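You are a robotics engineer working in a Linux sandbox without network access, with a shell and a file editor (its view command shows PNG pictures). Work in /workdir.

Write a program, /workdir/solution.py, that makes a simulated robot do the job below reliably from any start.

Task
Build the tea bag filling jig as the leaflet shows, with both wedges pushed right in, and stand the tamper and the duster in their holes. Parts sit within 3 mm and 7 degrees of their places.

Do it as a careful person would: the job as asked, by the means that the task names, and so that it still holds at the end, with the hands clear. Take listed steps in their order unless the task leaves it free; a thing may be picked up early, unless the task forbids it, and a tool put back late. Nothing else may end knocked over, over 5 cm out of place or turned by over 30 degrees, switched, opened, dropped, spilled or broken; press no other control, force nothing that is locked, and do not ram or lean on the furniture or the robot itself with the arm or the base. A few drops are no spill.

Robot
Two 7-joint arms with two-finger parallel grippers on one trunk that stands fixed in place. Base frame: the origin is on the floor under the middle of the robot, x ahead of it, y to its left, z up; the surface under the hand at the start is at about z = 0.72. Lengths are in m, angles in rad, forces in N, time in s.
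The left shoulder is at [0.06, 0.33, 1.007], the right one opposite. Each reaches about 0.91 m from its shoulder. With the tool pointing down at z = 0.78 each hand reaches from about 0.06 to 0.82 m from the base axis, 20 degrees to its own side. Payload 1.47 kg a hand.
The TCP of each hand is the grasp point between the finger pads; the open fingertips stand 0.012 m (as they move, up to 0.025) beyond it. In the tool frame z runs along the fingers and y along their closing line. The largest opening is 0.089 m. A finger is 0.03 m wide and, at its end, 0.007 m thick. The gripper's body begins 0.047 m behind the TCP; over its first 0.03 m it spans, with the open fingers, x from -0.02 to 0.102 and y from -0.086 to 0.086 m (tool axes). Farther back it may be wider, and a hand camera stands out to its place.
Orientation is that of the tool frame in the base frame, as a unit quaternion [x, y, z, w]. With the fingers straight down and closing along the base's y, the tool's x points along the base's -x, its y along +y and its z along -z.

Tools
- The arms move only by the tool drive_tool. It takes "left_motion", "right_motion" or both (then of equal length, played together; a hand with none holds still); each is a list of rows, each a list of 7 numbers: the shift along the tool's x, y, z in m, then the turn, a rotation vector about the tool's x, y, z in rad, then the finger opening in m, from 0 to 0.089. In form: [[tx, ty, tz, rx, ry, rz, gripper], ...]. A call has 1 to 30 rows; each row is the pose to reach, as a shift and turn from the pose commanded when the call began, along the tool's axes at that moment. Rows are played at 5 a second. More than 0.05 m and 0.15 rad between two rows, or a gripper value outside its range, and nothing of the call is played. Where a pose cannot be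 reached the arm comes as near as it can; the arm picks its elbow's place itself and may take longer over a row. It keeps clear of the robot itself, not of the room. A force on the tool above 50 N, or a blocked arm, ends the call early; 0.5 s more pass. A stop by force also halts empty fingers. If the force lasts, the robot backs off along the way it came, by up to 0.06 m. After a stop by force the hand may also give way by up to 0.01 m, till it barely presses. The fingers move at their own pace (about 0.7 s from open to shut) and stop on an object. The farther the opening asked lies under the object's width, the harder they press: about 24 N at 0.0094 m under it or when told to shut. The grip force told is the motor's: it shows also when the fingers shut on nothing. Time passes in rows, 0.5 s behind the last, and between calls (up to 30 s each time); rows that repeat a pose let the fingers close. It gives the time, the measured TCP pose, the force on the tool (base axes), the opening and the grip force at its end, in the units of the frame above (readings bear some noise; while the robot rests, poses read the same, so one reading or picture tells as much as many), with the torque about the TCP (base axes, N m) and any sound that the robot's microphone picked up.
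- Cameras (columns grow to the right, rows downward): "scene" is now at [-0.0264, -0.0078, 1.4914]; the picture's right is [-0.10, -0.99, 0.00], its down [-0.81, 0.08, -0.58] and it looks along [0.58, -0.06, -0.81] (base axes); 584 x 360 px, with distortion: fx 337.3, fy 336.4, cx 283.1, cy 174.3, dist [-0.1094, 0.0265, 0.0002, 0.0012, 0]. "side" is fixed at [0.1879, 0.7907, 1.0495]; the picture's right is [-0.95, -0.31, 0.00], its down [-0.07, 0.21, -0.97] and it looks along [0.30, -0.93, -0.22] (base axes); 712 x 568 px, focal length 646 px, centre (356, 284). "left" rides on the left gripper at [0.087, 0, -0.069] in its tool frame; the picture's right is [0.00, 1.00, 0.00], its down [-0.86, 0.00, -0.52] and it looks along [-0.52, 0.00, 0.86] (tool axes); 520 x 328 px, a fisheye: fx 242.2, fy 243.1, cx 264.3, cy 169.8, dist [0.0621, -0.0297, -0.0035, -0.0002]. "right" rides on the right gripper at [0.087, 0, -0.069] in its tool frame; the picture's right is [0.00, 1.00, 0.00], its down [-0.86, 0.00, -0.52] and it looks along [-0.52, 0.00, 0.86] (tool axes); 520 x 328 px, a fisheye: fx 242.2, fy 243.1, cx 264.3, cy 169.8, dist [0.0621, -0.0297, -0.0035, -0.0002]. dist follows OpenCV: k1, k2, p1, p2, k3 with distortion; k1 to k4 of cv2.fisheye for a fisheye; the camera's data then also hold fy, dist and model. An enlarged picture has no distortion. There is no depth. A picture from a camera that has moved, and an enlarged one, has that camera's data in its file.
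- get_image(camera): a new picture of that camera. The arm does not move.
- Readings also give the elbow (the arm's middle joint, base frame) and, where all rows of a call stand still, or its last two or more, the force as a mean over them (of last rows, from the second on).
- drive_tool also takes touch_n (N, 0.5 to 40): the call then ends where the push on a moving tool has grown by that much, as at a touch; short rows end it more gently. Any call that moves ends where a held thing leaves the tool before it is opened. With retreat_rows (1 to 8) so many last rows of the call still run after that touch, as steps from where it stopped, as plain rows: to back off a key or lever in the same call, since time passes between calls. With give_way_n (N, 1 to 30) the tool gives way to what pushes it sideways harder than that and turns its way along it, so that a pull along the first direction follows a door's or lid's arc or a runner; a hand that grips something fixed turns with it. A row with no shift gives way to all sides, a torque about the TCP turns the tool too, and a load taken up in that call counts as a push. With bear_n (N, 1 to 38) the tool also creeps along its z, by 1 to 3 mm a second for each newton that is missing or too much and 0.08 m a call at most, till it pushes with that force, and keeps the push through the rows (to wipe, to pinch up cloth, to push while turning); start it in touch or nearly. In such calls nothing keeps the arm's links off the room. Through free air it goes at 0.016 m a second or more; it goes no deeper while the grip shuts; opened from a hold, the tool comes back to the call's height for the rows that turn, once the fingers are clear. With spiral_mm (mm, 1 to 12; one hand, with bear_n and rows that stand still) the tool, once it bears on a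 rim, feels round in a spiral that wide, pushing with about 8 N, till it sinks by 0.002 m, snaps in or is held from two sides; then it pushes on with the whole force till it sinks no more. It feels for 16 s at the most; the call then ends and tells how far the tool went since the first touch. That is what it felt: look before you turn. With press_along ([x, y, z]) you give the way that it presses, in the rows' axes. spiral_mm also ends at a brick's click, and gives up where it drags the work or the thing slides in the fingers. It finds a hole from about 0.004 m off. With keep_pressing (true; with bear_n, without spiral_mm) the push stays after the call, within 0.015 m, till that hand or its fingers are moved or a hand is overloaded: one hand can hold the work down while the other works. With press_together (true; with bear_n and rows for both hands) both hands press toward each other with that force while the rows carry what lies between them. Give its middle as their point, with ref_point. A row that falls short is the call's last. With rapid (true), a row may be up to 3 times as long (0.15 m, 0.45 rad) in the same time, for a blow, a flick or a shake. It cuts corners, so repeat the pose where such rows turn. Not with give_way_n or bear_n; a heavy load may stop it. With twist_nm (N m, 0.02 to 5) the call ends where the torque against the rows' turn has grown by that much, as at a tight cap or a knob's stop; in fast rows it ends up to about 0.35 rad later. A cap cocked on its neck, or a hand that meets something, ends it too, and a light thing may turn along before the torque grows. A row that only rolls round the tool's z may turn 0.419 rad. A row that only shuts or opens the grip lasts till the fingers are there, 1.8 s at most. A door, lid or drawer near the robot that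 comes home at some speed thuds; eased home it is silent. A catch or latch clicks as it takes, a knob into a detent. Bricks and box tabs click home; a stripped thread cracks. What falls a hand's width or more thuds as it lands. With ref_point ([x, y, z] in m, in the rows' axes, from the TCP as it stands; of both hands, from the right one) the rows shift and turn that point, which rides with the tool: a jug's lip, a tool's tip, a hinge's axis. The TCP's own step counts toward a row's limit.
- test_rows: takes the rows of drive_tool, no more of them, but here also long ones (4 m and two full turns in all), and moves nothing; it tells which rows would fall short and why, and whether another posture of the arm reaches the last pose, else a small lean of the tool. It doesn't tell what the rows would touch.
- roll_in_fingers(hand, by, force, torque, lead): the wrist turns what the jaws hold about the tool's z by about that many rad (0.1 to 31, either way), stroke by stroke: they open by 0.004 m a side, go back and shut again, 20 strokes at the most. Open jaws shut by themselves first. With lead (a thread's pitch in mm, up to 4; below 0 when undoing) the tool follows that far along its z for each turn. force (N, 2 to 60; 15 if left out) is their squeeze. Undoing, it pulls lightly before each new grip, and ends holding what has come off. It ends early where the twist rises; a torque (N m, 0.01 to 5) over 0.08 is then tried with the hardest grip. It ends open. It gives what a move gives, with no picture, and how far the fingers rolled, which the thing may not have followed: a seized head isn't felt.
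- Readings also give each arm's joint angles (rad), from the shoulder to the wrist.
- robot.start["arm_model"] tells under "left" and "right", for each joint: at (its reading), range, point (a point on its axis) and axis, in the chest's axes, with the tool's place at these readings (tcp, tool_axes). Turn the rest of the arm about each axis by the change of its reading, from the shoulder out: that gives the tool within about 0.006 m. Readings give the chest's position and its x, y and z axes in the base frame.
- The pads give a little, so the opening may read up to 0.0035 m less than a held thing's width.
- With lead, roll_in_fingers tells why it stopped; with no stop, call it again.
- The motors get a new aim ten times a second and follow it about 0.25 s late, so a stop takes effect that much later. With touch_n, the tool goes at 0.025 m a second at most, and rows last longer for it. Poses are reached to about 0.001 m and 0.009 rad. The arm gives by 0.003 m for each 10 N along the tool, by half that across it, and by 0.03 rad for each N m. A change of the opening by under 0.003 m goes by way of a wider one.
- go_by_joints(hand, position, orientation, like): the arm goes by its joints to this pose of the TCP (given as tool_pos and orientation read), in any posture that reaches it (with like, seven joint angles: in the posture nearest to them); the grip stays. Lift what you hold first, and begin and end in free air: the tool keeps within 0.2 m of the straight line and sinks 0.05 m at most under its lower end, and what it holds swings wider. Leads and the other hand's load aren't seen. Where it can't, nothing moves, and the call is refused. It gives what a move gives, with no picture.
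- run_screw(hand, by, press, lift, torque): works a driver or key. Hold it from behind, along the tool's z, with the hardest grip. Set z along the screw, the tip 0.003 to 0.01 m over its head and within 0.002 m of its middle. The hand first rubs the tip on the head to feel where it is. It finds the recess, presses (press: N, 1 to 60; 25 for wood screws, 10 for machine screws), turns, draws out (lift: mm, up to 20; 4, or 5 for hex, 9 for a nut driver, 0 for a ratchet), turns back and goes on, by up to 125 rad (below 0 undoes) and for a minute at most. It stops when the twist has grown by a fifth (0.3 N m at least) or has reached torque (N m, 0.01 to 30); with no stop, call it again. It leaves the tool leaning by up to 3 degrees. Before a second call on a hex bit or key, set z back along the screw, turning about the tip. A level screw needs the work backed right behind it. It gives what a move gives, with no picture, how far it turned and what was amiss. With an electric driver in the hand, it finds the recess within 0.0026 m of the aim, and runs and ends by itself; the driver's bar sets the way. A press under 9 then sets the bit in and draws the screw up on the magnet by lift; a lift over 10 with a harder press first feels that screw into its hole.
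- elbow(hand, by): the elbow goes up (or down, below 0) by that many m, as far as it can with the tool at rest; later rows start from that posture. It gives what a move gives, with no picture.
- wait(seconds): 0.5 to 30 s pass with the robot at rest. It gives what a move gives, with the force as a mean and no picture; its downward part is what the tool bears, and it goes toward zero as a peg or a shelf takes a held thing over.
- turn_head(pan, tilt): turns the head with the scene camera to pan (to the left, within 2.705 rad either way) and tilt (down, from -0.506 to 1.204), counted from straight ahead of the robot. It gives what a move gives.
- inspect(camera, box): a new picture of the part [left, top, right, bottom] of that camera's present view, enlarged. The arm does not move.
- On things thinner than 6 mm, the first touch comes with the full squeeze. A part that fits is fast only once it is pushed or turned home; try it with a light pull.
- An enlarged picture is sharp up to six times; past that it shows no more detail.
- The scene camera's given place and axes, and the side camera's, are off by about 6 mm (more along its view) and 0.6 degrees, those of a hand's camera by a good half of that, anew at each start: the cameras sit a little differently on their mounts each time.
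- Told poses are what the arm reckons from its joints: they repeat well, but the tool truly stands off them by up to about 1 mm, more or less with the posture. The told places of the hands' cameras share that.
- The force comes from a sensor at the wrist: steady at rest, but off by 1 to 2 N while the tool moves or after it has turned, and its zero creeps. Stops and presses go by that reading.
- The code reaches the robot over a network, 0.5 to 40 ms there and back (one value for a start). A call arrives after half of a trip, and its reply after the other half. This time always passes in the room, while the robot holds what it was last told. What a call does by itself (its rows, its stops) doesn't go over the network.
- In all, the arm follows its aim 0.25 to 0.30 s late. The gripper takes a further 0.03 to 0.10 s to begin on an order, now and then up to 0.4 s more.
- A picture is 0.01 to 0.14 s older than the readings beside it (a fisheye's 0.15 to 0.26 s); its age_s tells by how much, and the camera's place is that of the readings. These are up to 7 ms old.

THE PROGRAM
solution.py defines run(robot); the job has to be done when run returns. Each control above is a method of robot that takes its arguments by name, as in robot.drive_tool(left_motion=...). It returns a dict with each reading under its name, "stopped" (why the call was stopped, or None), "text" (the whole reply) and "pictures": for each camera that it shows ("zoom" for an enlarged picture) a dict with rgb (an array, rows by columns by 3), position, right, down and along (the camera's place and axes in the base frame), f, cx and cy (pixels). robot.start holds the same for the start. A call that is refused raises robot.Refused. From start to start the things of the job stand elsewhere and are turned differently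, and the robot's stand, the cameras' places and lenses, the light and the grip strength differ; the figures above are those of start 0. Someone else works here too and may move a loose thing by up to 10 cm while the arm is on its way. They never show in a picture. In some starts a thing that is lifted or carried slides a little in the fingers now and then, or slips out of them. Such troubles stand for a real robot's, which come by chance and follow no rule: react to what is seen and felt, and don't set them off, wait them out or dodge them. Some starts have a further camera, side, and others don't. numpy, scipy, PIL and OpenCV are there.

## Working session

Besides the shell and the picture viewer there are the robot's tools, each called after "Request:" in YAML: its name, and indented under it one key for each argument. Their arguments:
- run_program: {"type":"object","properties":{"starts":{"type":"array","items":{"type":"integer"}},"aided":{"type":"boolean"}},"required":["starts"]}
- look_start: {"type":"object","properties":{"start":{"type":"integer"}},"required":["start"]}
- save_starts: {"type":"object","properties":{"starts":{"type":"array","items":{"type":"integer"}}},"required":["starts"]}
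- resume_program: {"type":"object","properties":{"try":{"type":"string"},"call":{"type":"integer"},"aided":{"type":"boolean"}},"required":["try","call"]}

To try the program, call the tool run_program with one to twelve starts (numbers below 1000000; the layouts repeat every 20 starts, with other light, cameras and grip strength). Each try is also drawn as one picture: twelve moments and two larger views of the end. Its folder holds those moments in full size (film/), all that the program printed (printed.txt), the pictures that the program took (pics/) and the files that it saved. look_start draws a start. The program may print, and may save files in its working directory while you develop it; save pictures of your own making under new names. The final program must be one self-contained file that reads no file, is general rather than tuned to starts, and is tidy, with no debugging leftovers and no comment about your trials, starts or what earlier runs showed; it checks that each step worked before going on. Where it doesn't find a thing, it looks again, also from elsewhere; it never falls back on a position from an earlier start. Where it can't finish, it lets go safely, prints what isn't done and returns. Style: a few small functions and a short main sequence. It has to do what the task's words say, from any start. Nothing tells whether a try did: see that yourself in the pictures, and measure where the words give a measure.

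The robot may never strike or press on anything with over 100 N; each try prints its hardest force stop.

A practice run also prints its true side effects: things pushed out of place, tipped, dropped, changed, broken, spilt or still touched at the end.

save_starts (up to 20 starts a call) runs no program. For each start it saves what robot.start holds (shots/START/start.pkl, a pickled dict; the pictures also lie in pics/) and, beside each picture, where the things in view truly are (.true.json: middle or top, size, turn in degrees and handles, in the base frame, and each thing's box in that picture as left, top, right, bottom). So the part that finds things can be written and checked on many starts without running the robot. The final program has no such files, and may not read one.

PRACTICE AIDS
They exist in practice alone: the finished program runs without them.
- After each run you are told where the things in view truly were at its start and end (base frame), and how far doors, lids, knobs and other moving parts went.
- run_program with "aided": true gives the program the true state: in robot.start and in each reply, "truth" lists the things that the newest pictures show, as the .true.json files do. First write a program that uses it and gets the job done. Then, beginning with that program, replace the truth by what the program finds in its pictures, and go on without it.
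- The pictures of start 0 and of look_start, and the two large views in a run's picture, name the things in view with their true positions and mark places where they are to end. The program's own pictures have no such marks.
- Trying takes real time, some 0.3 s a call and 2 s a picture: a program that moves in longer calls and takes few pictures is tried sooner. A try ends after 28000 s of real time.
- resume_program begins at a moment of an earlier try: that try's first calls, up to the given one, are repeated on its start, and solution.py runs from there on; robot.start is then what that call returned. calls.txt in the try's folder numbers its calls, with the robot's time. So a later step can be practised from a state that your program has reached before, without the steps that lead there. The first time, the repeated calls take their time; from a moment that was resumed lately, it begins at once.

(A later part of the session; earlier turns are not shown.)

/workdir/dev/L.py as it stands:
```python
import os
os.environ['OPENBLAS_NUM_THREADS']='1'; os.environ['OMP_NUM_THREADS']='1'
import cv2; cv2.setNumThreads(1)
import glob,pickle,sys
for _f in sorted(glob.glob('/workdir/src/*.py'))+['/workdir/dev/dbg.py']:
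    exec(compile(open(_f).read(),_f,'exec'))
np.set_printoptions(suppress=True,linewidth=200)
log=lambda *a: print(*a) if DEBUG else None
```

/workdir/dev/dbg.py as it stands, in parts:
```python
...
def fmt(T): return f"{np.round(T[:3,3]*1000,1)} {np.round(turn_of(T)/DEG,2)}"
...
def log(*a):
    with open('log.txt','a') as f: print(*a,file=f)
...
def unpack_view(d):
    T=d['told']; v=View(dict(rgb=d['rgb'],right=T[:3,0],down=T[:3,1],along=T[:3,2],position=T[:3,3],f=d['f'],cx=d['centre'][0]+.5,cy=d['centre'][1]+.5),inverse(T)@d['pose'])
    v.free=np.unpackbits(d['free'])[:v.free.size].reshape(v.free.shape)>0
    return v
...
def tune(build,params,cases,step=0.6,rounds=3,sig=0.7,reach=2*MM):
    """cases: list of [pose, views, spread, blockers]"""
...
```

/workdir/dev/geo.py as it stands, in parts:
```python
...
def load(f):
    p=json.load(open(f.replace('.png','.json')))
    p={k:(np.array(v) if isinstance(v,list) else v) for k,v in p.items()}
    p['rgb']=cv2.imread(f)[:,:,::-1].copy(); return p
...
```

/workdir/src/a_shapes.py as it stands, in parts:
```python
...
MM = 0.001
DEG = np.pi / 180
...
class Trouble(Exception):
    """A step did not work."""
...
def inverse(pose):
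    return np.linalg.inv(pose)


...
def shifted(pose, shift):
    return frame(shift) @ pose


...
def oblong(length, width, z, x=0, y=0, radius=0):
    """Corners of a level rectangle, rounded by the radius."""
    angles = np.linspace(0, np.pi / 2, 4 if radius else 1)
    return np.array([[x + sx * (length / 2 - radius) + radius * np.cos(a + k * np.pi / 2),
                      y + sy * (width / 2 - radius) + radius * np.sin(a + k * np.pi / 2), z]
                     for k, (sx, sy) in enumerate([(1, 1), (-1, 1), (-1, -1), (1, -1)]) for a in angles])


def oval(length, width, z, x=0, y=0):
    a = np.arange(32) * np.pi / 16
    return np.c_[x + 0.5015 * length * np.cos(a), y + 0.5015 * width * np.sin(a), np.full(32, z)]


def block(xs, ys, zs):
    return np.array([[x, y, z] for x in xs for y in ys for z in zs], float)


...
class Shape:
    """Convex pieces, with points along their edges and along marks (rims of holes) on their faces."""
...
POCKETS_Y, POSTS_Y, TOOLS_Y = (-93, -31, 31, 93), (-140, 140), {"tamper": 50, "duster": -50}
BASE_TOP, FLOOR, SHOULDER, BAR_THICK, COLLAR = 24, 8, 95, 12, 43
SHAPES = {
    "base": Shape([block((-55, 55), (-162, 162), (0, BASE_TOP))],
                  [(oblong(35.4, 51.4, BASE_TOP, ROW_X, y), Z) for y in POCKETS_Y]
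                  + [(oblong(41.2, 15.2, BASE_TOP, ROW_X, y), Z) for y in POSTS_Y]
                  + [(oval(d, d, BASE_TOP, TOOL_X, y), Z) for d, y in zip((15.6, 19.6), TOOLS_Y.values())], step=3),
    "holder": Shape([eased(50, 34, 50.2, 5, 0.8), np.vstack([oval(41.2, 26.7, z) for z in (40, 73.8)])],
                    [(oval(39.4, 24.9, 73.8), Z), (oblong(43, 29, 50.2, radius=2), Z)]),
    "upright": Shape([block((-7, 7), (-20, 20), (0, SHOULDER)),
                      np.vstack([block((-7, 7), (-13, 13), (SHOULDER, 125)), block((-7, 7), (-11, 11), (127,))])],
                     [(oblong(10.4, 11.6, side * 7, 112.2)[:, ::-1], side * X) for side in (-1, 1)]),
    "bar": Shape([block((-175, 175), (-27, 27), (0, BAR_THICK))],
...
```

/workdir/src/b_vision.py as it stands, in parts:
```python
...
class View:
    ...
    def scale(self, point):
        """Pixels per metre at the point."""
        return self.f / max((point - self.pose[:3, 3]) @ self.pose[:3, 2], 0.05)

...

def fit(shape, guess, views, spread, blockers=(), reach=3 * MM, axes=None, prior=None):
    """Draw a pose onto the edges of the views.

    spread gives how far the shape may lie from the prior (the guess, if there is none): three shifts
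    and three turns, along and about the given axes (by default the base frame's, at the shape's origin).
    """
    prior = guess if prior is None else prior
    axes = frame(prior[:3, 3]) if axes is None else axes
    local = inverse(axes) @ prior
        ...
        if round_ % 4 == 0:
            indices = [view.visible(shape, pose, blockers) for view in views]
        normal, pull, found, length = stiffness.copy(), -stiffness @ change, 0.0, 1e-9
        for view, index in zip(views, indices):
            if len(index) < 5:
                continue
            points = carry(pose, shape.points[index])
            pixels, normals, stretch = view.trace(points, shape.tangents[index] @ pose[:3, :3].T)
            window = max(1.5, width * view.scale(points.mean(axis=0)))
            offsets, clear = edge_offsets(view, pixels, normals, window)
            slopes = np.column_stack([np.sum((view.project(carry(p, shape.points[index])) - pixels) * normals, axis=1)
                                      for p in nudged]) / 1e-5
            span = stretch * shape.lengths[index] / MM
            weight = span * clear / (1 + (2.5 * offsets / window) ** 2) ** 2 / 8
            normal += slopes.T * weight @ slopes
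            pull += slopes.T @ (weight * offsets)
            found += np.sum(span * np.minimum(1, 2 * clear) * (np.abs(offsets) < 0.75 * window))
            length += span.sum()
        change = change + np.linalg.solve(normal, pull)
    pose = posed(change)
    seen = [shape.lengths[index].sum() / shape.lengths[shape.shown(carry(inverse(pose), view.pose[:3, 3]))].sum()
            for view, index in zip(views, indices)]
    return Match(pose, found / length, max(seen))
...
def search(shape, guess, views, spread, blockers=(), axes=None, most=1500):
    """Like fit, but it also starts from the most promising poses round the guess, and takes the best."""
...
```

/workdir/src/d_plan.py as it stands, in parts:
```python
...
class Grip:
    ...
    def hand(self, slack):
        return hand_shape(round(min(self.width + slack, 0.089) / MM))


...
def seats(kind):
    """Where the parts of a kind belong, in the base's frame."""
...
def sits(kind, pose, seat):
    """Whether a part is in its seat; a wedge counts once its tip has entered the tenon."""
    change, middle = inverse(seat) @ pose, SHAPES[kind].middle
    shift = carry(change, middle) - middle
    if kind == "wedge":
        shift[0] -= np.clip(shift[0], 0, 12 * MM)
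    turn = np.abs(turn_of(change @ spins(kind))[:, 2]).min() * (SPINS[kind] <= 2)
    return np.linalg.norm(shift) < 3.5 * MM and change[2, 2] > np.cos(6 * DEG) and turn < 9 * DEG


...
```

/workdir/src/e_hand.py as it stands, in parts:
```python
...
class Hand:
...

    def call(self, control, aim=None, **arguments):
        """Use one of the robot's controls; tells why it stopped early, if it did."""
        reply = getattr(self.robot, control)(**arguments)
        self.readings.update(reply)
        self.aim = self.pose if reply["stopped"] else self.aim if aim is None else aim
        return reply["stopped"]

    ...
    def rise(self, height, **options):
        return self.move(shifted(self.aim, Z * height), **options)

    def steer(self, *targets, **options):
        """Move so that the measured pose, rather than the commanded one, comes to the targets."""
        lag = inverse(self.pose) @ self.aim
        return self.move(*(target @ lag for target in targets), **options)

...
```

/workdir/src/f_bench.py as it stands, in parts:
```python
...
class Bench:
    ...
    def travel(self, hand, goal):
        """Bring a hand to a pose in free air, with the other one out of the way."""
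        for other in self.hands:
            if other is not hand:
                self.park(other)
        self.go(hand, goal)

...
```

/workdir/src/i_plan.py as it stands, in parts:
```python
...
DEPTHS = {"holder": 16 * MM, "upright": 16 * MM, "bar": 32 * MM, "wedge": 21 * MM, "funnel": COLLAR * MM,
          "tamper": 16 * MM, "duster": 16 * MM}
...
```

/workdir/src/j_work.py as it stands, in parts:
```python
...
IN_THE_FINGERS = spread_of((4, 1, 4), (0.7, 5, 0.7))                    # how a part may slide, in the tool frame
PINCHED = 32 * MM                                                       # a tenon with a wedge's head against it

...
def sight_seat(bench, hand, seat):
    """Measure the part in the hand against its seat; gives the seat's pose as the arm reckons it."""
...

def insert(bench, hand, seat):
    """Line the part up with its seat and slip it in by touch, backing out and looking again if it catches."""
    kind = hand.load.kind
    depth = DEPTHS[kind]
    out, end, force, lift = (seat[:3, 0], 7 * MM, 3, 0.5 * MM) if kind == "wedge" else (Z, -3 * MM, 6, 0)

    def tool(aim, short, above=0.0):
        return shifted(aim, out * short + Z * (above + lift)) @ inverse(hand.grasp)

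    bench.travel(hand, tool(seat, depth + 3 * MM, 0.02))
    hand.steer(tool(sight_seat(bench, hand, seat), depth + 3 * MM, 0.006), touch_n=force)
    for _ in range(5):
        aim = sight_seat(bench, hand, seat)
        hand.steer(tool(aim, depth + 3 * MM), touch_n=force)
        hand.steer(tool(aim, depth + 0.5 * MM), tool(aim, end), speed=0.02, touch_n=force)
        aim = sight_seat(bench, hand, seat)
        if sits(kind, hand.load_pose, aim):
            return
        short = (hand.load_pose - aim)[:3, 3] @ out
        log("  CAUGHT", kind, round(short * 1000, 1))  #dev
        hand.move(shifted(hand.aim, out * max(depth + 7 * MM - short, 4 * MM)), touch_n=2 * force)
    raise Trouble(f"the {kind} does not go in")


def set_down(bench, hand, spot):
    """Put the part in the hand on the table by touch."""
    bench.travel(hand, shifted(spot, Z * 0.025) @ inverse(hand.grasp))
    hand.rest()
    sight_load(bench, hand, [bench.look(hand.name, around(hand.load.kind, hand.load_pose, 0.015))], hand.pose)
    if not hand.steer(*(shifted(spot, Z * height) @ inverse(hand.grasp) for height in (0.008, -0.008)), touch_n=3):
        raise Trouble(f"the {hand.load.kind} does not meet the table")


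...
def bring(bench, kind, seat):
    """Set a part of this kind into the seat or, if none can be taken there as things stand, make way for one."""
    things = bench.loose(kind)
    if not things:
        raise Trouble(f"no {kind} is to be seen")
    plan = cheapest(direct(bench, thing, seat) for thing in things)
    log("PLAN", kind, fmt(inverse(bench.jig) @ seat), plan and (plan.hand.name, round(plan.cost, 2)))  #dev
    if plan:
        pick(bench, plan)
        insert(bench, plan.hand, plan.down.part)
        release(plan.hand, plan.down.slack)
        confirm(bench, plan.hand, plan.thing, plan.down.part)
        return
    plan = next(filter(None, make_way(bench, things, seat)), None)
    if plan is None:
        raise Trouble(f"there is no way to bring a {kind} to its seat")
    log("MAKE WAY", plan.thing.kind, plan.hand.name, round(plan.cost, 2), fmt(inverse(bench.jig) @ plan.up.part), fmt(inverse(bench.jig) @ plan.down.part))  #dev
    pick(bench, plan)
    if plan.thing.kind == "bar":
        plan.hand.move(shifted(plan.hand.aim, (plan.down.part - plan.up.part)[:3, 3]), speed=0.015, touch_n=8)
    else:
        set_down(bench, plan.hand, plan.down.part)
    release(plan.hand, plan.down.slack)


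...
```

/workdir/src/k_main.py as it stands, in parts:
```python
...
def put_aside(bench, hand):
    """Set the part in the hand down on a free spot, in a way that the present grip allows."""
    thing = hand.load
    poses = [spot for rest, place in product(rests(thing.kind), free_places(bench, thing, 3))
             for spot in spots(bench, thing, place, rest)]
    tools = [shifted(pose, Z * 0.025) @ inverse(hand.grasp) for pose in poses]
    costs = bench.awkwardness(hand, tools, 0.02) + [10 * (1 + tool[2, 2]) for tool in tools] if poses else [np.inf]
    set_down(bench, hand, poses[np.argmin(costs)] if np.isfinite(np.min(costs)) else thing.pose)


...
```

View /workdir/v/a.png

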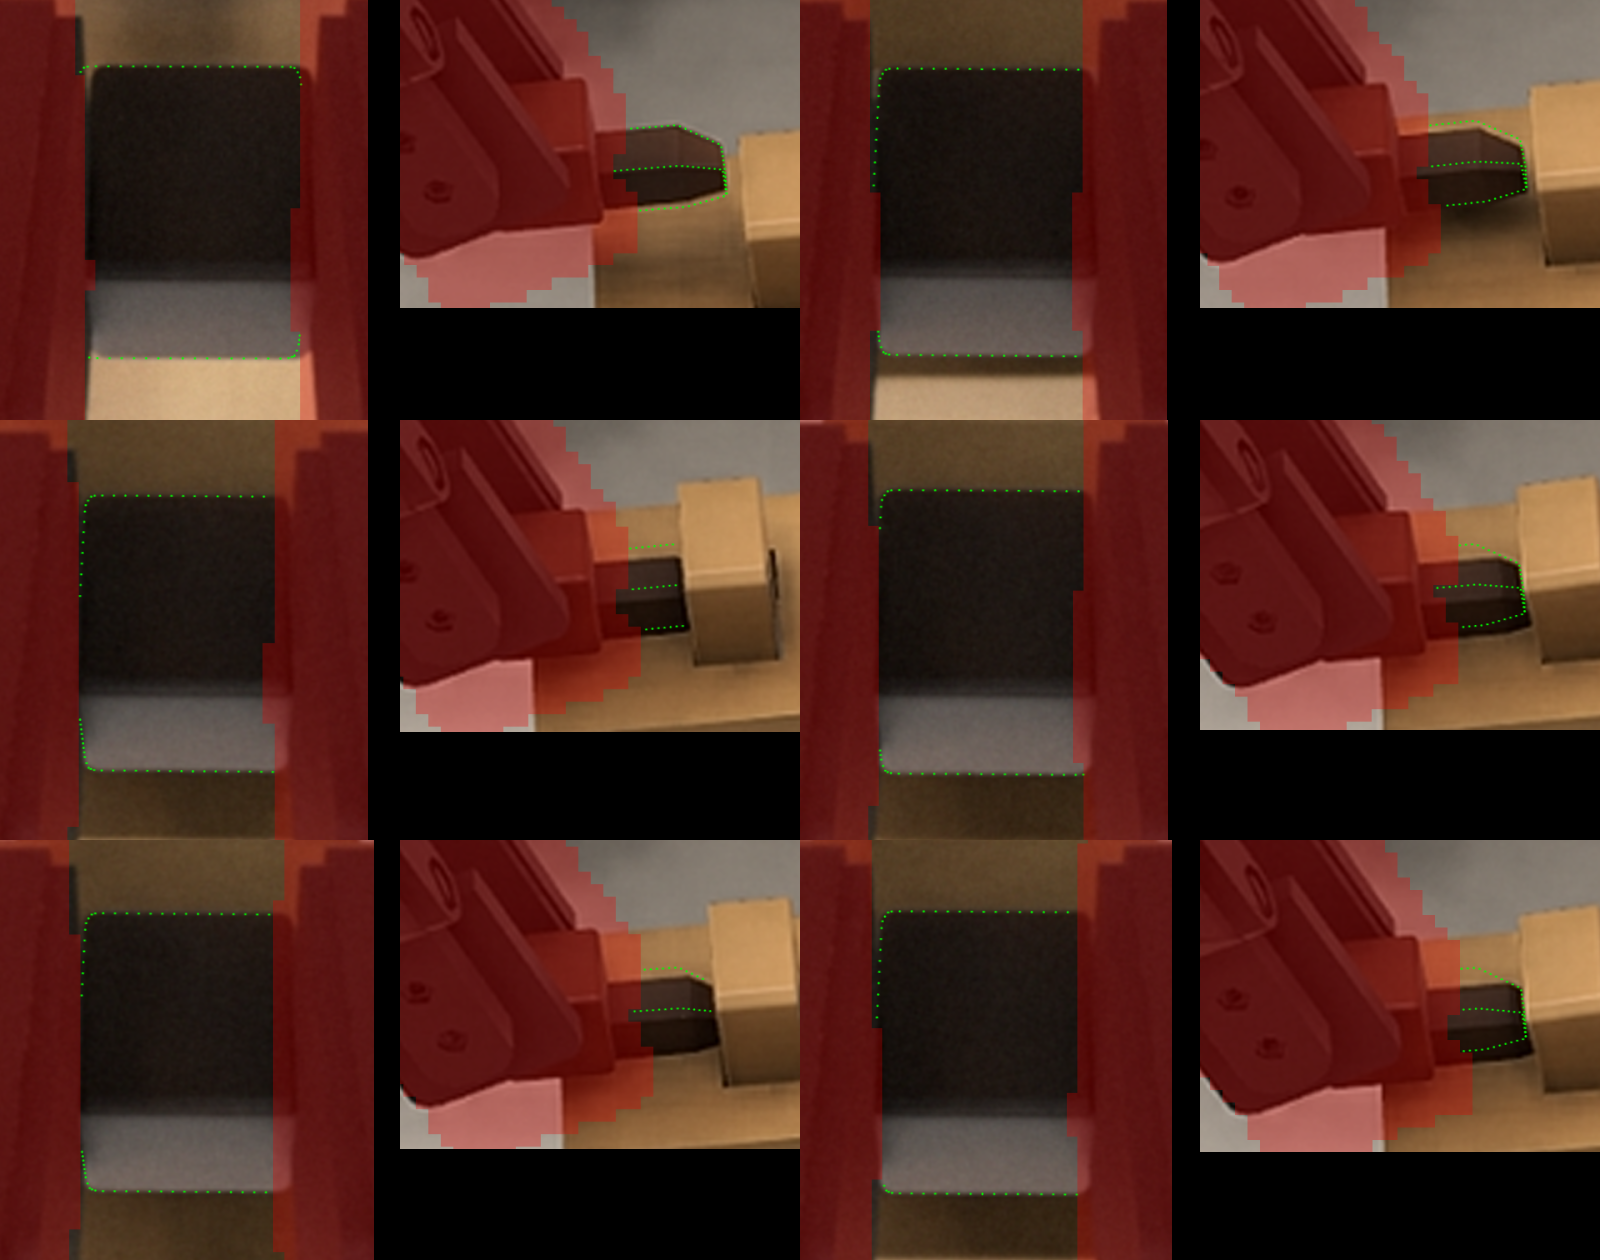

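```bash
cd /workdir; cat > dev/tu_up.py <<'E'
exec(open('/workdir/dev/L.py').read())
kind=sys.argv[1]
def upright(foot,sh,top,cz,cy,cx,hw,hh,hz):
    return Shape([np.vstack([block((-7,7),(-20,20),(foot,sh)),block((-6,6),(-18,18),(0,))]),
        np.vstack([block((-7,7),(-13,13),(sh,top-cz)),block((-7+cx,7-cx),(-13+cy,13-cy),(top,))])],
        [(oblong(hw,hh,side*7,hz)[:,::-1],side*X) for side in (-1,1)])
def bar(L,W,T,py,a,b,d):
    return Shape([block((-L,L),(-W,W),(0,T))],[(rim,side*Z) for z,side in ((T,1),(0,-1)) for rim in
        [oval(d,d,z,y) for y in POCKETS_Y]+[oblong(a,b,z,y) for y in (-py,py)]],step=3)
P={'upright':(upright,dict(foot=2,sh=95,top=127,cz=2,cy=2,cx=0.3,hw=10.4,hh=11.6,hz=112.2)),
   'bar':(bar,dict(L=175,W=27,T=12,py=140,a=15.2,b=27.2,d=17.6))}[kind]
cases=[]
for f in sorted(glob.glob(f'runs/017_start*/k*_seated_{kind}.pkl'))+sorted(glob.glob(f'runs/017_start*/k*_pick_{kind}.pkl'))[:4]:
    d=pickle.load(open(f,'rb'))
    bl=[(SHAPES[k],p) for k,p,s in d['things'] if np.abs(p-d['pose'])[:3,3].max()>0.01]
    pose=d['pose'].copy()
    if 'seated' in f: pose[2,3]=d['jig'][2,3]+seats(kind)[0][2,3]
    cases.append([pose,[unpack_view(v) for v in d['views']],(0.005,0.005,0.00002 if 'seated' in f else 0.0005,0.001,0.001,0.05),bl])
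for s in (5,3,1,6):
    d=pickle.load(open(sorted(glob.glob(f'runs/017_start{s}/v*.pkl'))[0],'rb')); vs=[unpack_view(v) for v in d['views']]
    for k,pose,_ in d['things']:
        if k==kind:
            pose=pose.copy(); 
            if pose[2,3]<d['jig'][2,3]+0.002: pose[2,3]=d['jig'][2,3]; cases.append([pose,vs,(0.005,0.005,0.00002,0.0005,0.0005,0.05),[(SHAPES[a],p) for a,p,_ in d['things'] if np.abs(p-pose)[:3,3].max()>0.01]])
print(len(cases))
tune(P[0],P[1],cases,step=0.6,rounds=3,sig=0.8)
E
(python dev/tu_up.py upright > /tmp/a.txt 2>&1 & python dev/tu_up.py bar > /tmp/b.txt 2>&1; wait); cat /tmp/a.txt /tmp/b.txt
```

```text
11
0.742 {'foot': 1.4, 'sh': 95.9, 'top': 127.0, 'cz': 1.95, 'cy': 2.19, 'cx': 1.2, 'hw': 10.4, 'hh': 10.7, 'hz': 112.9}
0.763 {'foot': 0.98, 'sh': 95.57, 'top': 126.92, 'cz': 1.53, 'cy': 2.19, 'cx': 1.2, 'hw': 10.1, 'hh': 10.53, 'hz': 112.82}
0.772 {'foot': 0.69, 'sh': 95.57, 'top': 126.57, 'cz': 1.53, 'cy': 2.19, 'cx': 1.2, 'hw': 9.8, 'hh': 10.82, 'hz': 112.82}
6
0.886 {'L': 175.23, 'W': 27.01, 'T': 12.9, 'py': 140.1, 'a': 14.67, 'b': 26.56, 'd': 17.2}
0.892 {'L': 174.82, 'W': 26.98, 'T': 12.75, 'py': 140.07, 'a': 14.04, 'b': 26.44, 'd': 17.2}
0.892 {'L': 174.85, 'W': 26.98, 'T': 12.75, 'py': 139.95, 'a': 14.04, 'b': 26.44, 'd': 17.2}
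```

```bash
cd /workdir; python - <<'E'
p='src/b_vision.py'; s=open(p).read()
s=s.replace("""            window = max(1.5, width * view.scale(points.mean(axis=0)))
""","""            scale = view.scale(points.mean(axis=0))
            window = max(1.5, width * scale)
""")
s=s.replace("""            weight = span * clear / (1 + (2.5 * offsets / window) ** 2) ** 2 / 8
""","""            weight = span * clear / (1 + (2.5 * offsets / window) ** 2) ** 2 / 8 / max(1, scale * MM / 2) ** EXPO
""")
s=s.replace("def fit(","EXPO = 2\ndef fit(")
open(p,'w').write(s)
p='src/a_shapes.py'; s=open(p).read()
s=s.replace('''    "upright": Shape([block((-7, 7), (-20, 20), (0, SHOULDER)),
                      np.vstack([block((-7, 7), (-13, 13), (SHOULDER, 125)), block((-7, 7), (-11, 11), (127,))])],
                     [(oblong(10.4, 11.6, side * 7, 112.2)[:, ::-1], side * X) for side in (-1, 1)]),''','''    "upright": Shape([np.vstack([oblong(12, 36, 0), oblong(14, 40, 1.5), oblong(14, 40, SHOULDER)]),
                      np.vstack([oblong(14, 26, SHOULDER), oblong(14, 26, 125.2), oblong(12.4, 22, 127)])],
                     [(oblong(10.4, 11, side * 7, 112.7)[:, ::-1], side * X) for side in (-1, 1)]),''')
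open(p,'w').write(s)
E
python - <<'E'
exec(open('/workdir/dev/L.py').read())
print(SHAPES['upright'].marks[0][0])
E
cat > dev/t20.py <<'E'
exec(open('/workdir/dev/L.py').read())
EXPO=float(sys.argv[1]); res={}
for s in (5,3,1,6):
    fs=sorted(glob.glob(f'runs/017_start{s}/k*.pkl'))
    for i,f in enumerate(fs):
        if '_seated_' in f and '_held_' in fs[i-1] and '_held_' in fs[i-2]:
            fin,hov=(pickle.load(open(fs[i-k],'rb')) for k in (1,2)); k=fin['kind']
            if k=='bar' and s==5: continue
            bl=[(SHAPES[a],p) for a,p,_ in hov['things']]
            vs=[unpack_view(v) for v in hov['views']]
            m=search(SHAPES[k],hov['pose'],vs,IN_THE_FINGERS,bl,hov['tool'],most=1000)
            end=fin['tool']@inverse(hov['tool'])@m.pose
            seat=min((fin['jig']@q for q in seats(k)),key=lambda q:np.linalg.norm(q[:3,3]-end[:3,3]))
            e=(end-seat)[:3,3]*1000; e[1]*=k!='wedge'
            res.setdefault(k,[]).append(np.r_[e,np.arccos(end[2,2])/DEG])
for k,v in res.items(): v=np.array(v); print(EXPO,k,len(v),'mean',v.mean(0).round(2),'rms',np.sqrt((v**2).mean(0)).round(2),'max',np.abs(v).max(0).round(1))
E
(python dev/t20.py 0 > /tmp/a.txt 2>&1; python dev/t20.py 2 >> /tmp/a.txt 2>&1 ) & (python dev/t20.py 1 > /tmp/b.txt 2>&1;  python dev/t20.py 3 >> /tmp/b.txt 2>&1); wait; cat /tmp/a.txt /tmp/b.txt | sort -k2,2 -k1,1
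```

```text
[[ -7.    5.5 117.9]
 [ -7.    5.5 107.5]
 [ -7.   -5.5 107.5]
 [ -7.   -5.5 117.9]]
0.0 bar 2 mean [0.46 0.74 1.11 0.3 ] rms [0.64 0.84 1.24 0.3 ] max [0.9 1.1 1.7 0.3]
1.0 bar 2 mean [0.4  0.83 0.96 0.38] rms [0.63 0.9  1.15 0.44] max [0.9 1.2 1.6 0.6]
2.0 bar 2 mean [0.41 0.78 0.98 0.27] rms [0.59 0.89 1.09 0.29] max [0.8 1.2 1.5 0.4]
3.0 bar 2 mean [0.44 0.75 1.01 0.39] rms [0.56 0.9  1.06 0.39] max [0.8 1.2 1.3 0.4]
0.0 duster 1 mean [ 0.05 -0.16 -0.18  0.18] rms [0.05 0.16 0.18 0.18] max [0.1 0.2 0.2 0.2]
1.0 duster 1 mean [ 0.07 -0.16 -0.18  0.18] rms [0.07 0.16 0.18 0.18] max [0.1 0.2 0.2 0.2]
2.0 duster 1 mean [ 0.07 -0.17 -0.18  0.19] rms [0.07 0.17 0.18 0.19] max [0.1 0.2 0.2 0.2]
3.0 duster 1 mean [ 0.06 -0.17 -0.18  0.17] rms [0.06 0.17 0.18 0.17] max [0.1 0.2 0.2 0.2]
0.0 funnel 10 mean [ 0.55 -0.12  0.23  0.26] rms [0.73 0.41 0.49 0.3 ] max [1.2 0.6 0.8 0.7]
1.0 funnel 10 mean [ 0.57 -0.17  0.23  0.29] rms [0.76 0.47 0.51 0.34] max [1.2 0.9 0.8 0.7]
2.0 funnel 10 mean [ 0.57 -0.23  0.23  0.31] rms [0.77 0.54 0.55 0.39] max [1.2 1.3 0.9 0.8]
3.0 funnel 10 mean [ 0.59 -0.32  0.25  0.34] rms [0.81 0.67 0.61 0.48] max [1.2 1.8 1.2 1.2]
0.0 holder 16 mean [0.36 0.02 0.37 0.23] rms [0.54 0.4  0.57 0.26] max [1.1 0.7 1.4 0.5]
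1.0 holder 16 mean [0.32 0.08 0.43 0.28] rms [0.48 0.43 0.6  0.37] max [1.  0.7 1.4 1.1]
2.0 holder 16 mean [ 0.36 -0.02  0.38  0.25] rms [0.54 0.46 0.57 0.29] max [1.1 0.7 1.4 0.7]
3.0 holder 16 mean [0.32 0.04 0.43 0.3 ] rms [0.48 0.48 0.61 0.38] max [1.  0.7 1.4 1. ]
0.0 tamper 1 mean [0.51 0.14 0.44 0.25] rms [0.51 0.14 0.44 0.25] max [0.5 0.1 0.4 0.3]
1.0 tamper 1 mean [0.52 0.11 0.41 0.29] rms [0.52 0.11 0.41 0.29] max [0.5 0.1 0.4 0.3]
2.0 tamper 1 mean [0.57 0.05 0.35 0.37] rms [0.57 0.05 0.35 0.37] max [0.6 0.  0.4 0.4]
3.0 tamper 1 mean [ 0.62 -0.02  0.31  0.45] rms [0.62 0.02 0.31 0.45] max [0.6 0.  0.3 0.5]
0.0 upright 7 mean [ 0.12  0.03 -0.87  0.52] rms [0.3  0.31 1.   0.6 ] max [0.5 0.4 1.6 1.2]
1.0 upright 7 mean [ 0.13  0.02 -0.85  0.51] rms [0.31 0.31 0.99 0.59] max [0.5 0.4 1.6 1.2]
2.0 upright 7 mean [ 0.14  0.02 -0.84  0.5 ] rms [0.32 0.31 0.97 0.57] max [0.5 0.4 1.6 1.1]
3.0 upright 7 mean [ 0.09  0.03 -0.74  0.39] rms [0.29 0.32 0.94 0.41] max [0.5 0.4 1.6 0.6]
0.0 wedge 6 mean [0.34 0.   1.08 0.3 ] rms [0.59 0.   1.28 0.35] max [0.8 0.  2.5 0.6]
1.0 wedge 6 mean [0.23 0.   0.91 0.3 ] rms [0.5  0.   1.04 0.31] max [0.8 0.  1.9 0.4]
2.0 wedge 6 mean [0.17 0.   1.   0.39] rms [0.5  0.   1.17 0.44] max [0.8 0.  2.2 0.8]
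3.0 wedge 6 mean [0.18 0.   0.68 0.85] rms [0.51 0.   0.74 1.01] max [0.8 0.  1.2 1.8]
```

```bash
cd /workdir; python - <<'E'
p='src/b_vision.py'; s=open(p).read()
s=s.replace("""            scale = view.scale(points.mean(axis=0))
            window = max(1.5, width * scale)
""","""            window = max(1.5, width * view.scale(points.mean(axis=0)))
""")
s=s.replace(" / max(1, scale * MM / 2) ** EXPO","").replace("EXPO = 2\n","")
open(p,'w').write(s)
p='src/a_shapes.py'; s=open(p).read()
s=s.replace("oblong(10.4, 11, side * 7, 112.7)","oblong(10.4, 11, side * 7, 112.4)")
open(p,'w').write(s)
p='src/d_plan.py'; s=open(p).read()
s=s.replace("np.clip(shift[0], 0, 12 * MM)","np.clip(shift[0], 0, 13.5 * MM)")
open(p,'w').write(s)
p='src/j_work.py'; s=open(p).read()
old=s[s.index("def insert(bench"):s.index("def set_down(")]
new='''def lower_in(bench, hand, seat):
    """Line the part up over its seat and lower it by touch; where it catches, try again a little to the side."""
    kind = hand.load.kind
    clear = DEPTHS[kind] + 3 * MM
    bench.travel(hand, hand.placing(seat, Z * (clear + 0.02)))
    for _ in range(3):
        hand.steer(hand.placing(sight_seat(bench, hand, seat), Z * (clear + 6 * MM)), touch_n=6)
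        home = hand.placing(sight_seat(bench, hand, seat))
        for side in PECKS:
            hand.steer(shifted(home, side + Z * clear), touch_n=6)
            hand.steer(*(shifted(home, side + Z * z) for z in (clear - 2.5 * MM, -3 * MM)), speed=0.02, touch_n=6)
            short = hand.pose[2, 3] - home[2, 3]
            if short < 6 * MM and hand.holding:
                return
            log("  CAUGHT", kind, round(short * 1000, 1))  #dev
            hand.rise(max(clear - short, 2 * MM), speed=0.04, touch_n=12)
            if not hand.holding:
                raise Trouble(f"the {kind} has slipped out")
    raise Trouble(f"the {kind} does not go in")


def slide_in(bench, hand, seat):
    """Feel for the bar with the wedge, then slide the wedge's tip into the tenon just above it."""
    out = seat[:3, 0]
    clear = out * (DEPTHS["wedge"] + 3 * MM)
    bench.travel(hand, hand.placing(seat, clear + Z * 0.02))
    for _ in range(4):
        hand.steer(hand.placing(sight_seat(bench, hand, seat), clear + Z * 7 * MM), touch_n=3)
        home = hand.placing(sight_seat(bench, hand, seat))
        hand.steer(*(shifted(home, clear + Z * z * MM) for z in (3, -4)), speed=0.01, touch_n=2)
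        home[2, 3] = hand.pose[2, 3] + 0.6 * MM
        hand.steer(shifted(home, clear))
        hand.steer(shifted(home, out * 7 * MM), speed=0.02, touch_n=3)
        aim = sight_seat(bench, hand, seat)
        if sits("wedge", hand.load_pose, aim):
            return
        log("  CAUGHT wedge", fmt(inverse(aim) @ hand.load_pose))  #dev
        hand.steer(shifted(home, clear), touch_n=6)
    raise Trouble("the wedge does not go in")


'''
s=s.replace(old,new)
s=s.replace("        insert(bench, plan.hand, plan.down.part)\n","        (slide_in if kind == \"wedge\" else lower_in)(bench, plan.hand, plan.down.part)\n")
s=s.replace('''PINCHED = 32''','''PECKS = MM * np.array([(0, 0, 0)] + [(sign * x, sign * y, 0) for x, y in ((0, 1), (1.3, 0), (0, 2), (1.3, 1), (1.3, -1), (2.5, 0))
                                     for sign in (1, -1)])
PINCHED = 32''')
s=s.replace("bench.travel(hand, shifted(spot, Z * 0.025) @ inverse(hand.grasp))","bench.travel(hand, hand.placing(spot, Z * 0.025))")
s=s.replace("hand.steer(*(shifted(spot, Z * height) @ inverse(hand.grasp) for","hand.steer(*(hand.placing(spot, Z * height) for")
open(p,'w').write(s)
p='src/e_hand.py'; s=open(p).read()
s=s.replace('''    def call(self, control''','''    def placing(self, pose, shift=(0, 0, 0)):
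        """The tool's pose that brings the load to a pose, shifted."""
        return shifted(pose, shift) @ inverse(self.grasp)

    def call(self, control''')
open(p,'w').write(s)
p='src/k_main.py'; s=open(p).read()
s=s.replace("shifted(pose, Z * 0.025) @ inverse(hand.grasp)","hand.placing(pose, Z * 0.025)")
open(p,'w').write(s)
E
for s in 5 6; do dev/lg.sh 017_start$s 150 | grep -A400 'SETBACK the .* stopped' | grep -E 'SETBACK|find wedge 1\.[1-9]|find funnel 1\.[2-9]|MAKE|stock .* 0\.[0-6][0-9]* [0-9]' | head -30 | cut -c1-130; done
```

```text
SETBACK the left hand was stopped on its way (stopped (left hand): the held thing left the tool; 
 stock bar True 0.88 1.66 [0.6 0.2 0.3] [-0.21 -0. -0.01]
 stock upright True 0.84 1.17 [-0.3 -0.2 1.1] [-0.35 0.15 0.47]
 stock upright True 0.84 1.08 [-0. 0.2 -0.9] [ 0.03 0.47 -1.13]
 stock holder True 0.91 1.21 [0.3 0.2 0.2] [ 0.03 0.26 -0.45]
 stock holder True 0.93 1.24 [-0. 0.2 0.1] [-0.05 0.17 -0.39]
 stock holder True 0.92 1.26 [0.1 0.3 0.1] [ 0. 0.3 -0.77]
 stock holder True 0.91 1.21 [0.2 0.1 0.1] [0.12 0.21 0.23]
 stock tamper False 0.88 1.46 [ 0.2 -0.1 -0.2] [0.03 0.06 0.08]
 stock funnel False 0.78 1.45 [-0.3 -0.1 0.1] [0.1 0.2 0.02]
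 stock wedge True 0.86 1.15 [ 0.5 0.3 -0.2] [-0.08 0.01 0.38]
 stock wedge False 0.26 0.28 [ 0.3 -0.9 0.1] [0.01 0.02 0.4 ]
 find funnel 1.49 10 [-180.6 397.1 0. ] [-0.21 0.3 0.33]
 find funnel 1.49 0 [-180.2 396.7 -0. ] [-0.02 0.06 0.32]
 find funnel 1.39 0 [-76.7 278.1 4.3] [-0.05 0.08 -2.1 ]
 find funnel 1.36 10 [-8.360e+01 3.924e+02 1.000e-01] [-0.06 -0.12 -0.26]
 find funnel 1.32 10 [-8.430e+01 3.936e+02 1.000e-01] [-0.04 0.01 -0.3 ]
 find wedge 1.37 10 [-1.883e+02 2.070e+02 1.000e-01] [-0.02 0.02 17.07]
 find wedge 1.18 -1 [-188.6 200.2 9.1] [-89.92 -4.77 4.8 ]
 find wedge 1.17 -1 [-191.7 213.6 9. ] [88.24 20.76 20.73]
 find wedge 1.12 0 [-188.6 207.2 18. ] [ 1.7834e+02 2.4290e+01 -3.0000e-02]
SETBACK the left hand was stopped on its way (stopped (left hand): the held thing left the tool; 
 stock tool rack False 0.91 1.57 [ 0.3 0. -0.2] [ 0.13 -0.12 0.12]
 stock upright True 0.86 1.1 [-0.3 -0.2 0.3] [ 0.04 0.1 -0.09]
 stock holder True 0.92 1.21 [0.1 0.2 0.2] [-0.04 0.12 -0.12]
 stock holder True 0.93 1.24 [0.1 0.2 0.2] [-0.02 0.18 -0.28]
 stock holder True 0.92 1.27 [-0.1 0.1 0.1] [-0. 0.33 -0.44]
 stock holder True 0.91 1.21 [0.1 0. 0. ] [0.08 0.1 0.21]
 stock tamper False 0.89 1.49 [-0.1 -0.1 -0. ] [-0.02 0.03 0.05]
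 stock funnel False 0.79 1.45 [-0.4 -0.1 0.3] [0.06 0.08 0.04]
SETBACK the right hand was stopped on its way (stopped (right hand): the held thing left the tool; 
 stock funnel rack False 0.94 1.55 [ 0.3 0.2 -0.4] [ 0.02 -0.01 0. ]
 stock holder True 0.93 1.21 [ 0.3 -0. 0. ] [ 0.04 0.21 -0.25]
 stock holder True 0.94 1.2 [0.3 0.1 0.2] [ 0.12 -0.03 0.17]
 stock holder True 0.93 1.2 [0.3 0.2 0. ] [0.1 0.04 0.09]
 stock duster False 0.92 1.27 [ 0.3 0.1 -0.2] [ 0.09 -0.13 0.01]
 stock funnel False 0.82 1.54 [ 0.1 0.1 -0.2] [-0.02 -0.12 0.06]
 stock funnel False 0.89 1.52 [-0.3 0. 0.4] [ 0.1 0.1 -0.04]
 stock funnel False 0.81 1.33 [-0.3 0. 0.3] [ 0.04 0.23 -0.04]
 stock wedge False 0.27 0.28 [-0. -0.1 -0.3] [-0.05 -0.01 0.31]
 find wedge 1.6 10 [-164. 79.3 -0.2] [-0.01 0. -1.37]
 find wedge 1.25 0 [-164.2 79.4 17.9] [ 1.7997e+02 -2.8400e+00 -3.0000e-02]
 find wedge 1.25 0 [-164.9 86.6 9. ] [89.93 4.11 4.08]
 find wedge 1.15 0 [-164.9 71.1 9. ] [-89.95 3.86 -3.83]
SETBACK the right hand was stopped on its way (stopped (right hand): the held thing left the tool; 
 stock bar True 0.95 1.73 [0.8 0.2 0.1] [ 0.06 -0.08 0.02]
 stock tool rack False 0.97 1.54 [-0.2 0.1 0.2] [0.08 0.11 0.03]
 stock upright True 0.88 1.23 [-0.5 -0. -0. ] [0.13 0.1 0.47]
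 stock upright True 0.87 1.18 [-0.1 0.6 0.1] [-0.06 0.49 -0.09]
 stock holder True 0.94 1.21 [0. 0.1 0.1] [ 0.05 -0.03 0.14]
 stock holder True 0.94 1.25 [0.2 0.1 0.1] [ 0.09 -0.02 0.24]
 stock holder True 0.95 1.23 [-0.1 0.1 0. ] [ 0.07 -0.04 -0.3 ]
 stock tamper False 0.88 1.3 [ 0.4 0.1 -0.3] [ 0.03 0.02 -0.03]
 stock funnel False 0.31 0.32 [ 0. -0.6 -0.1] [ 0.08 -0.03 0.04]
 stock funnel False 0.88 1.54 [-0. -0.1 -0.1] [0.02 0.16 0.01]
 stock wedge True 0.91 1.2 [1.5 0.1 0.5] [ 0.02 -0.07 0.42]
 find funnel 1.41 -1 [-64.1 368. 3.2] [-0.01 0.12 3.71]
 find funnel 1.25 0 [ 24.3 290.1 3.1] [-0.02 0.13 3.91]
SETBACK the funnel is not where it was
 stock bar True 0.91 1.47 [ 0.5 0.5 -0. ] [0.08 0.02 0.15]
```

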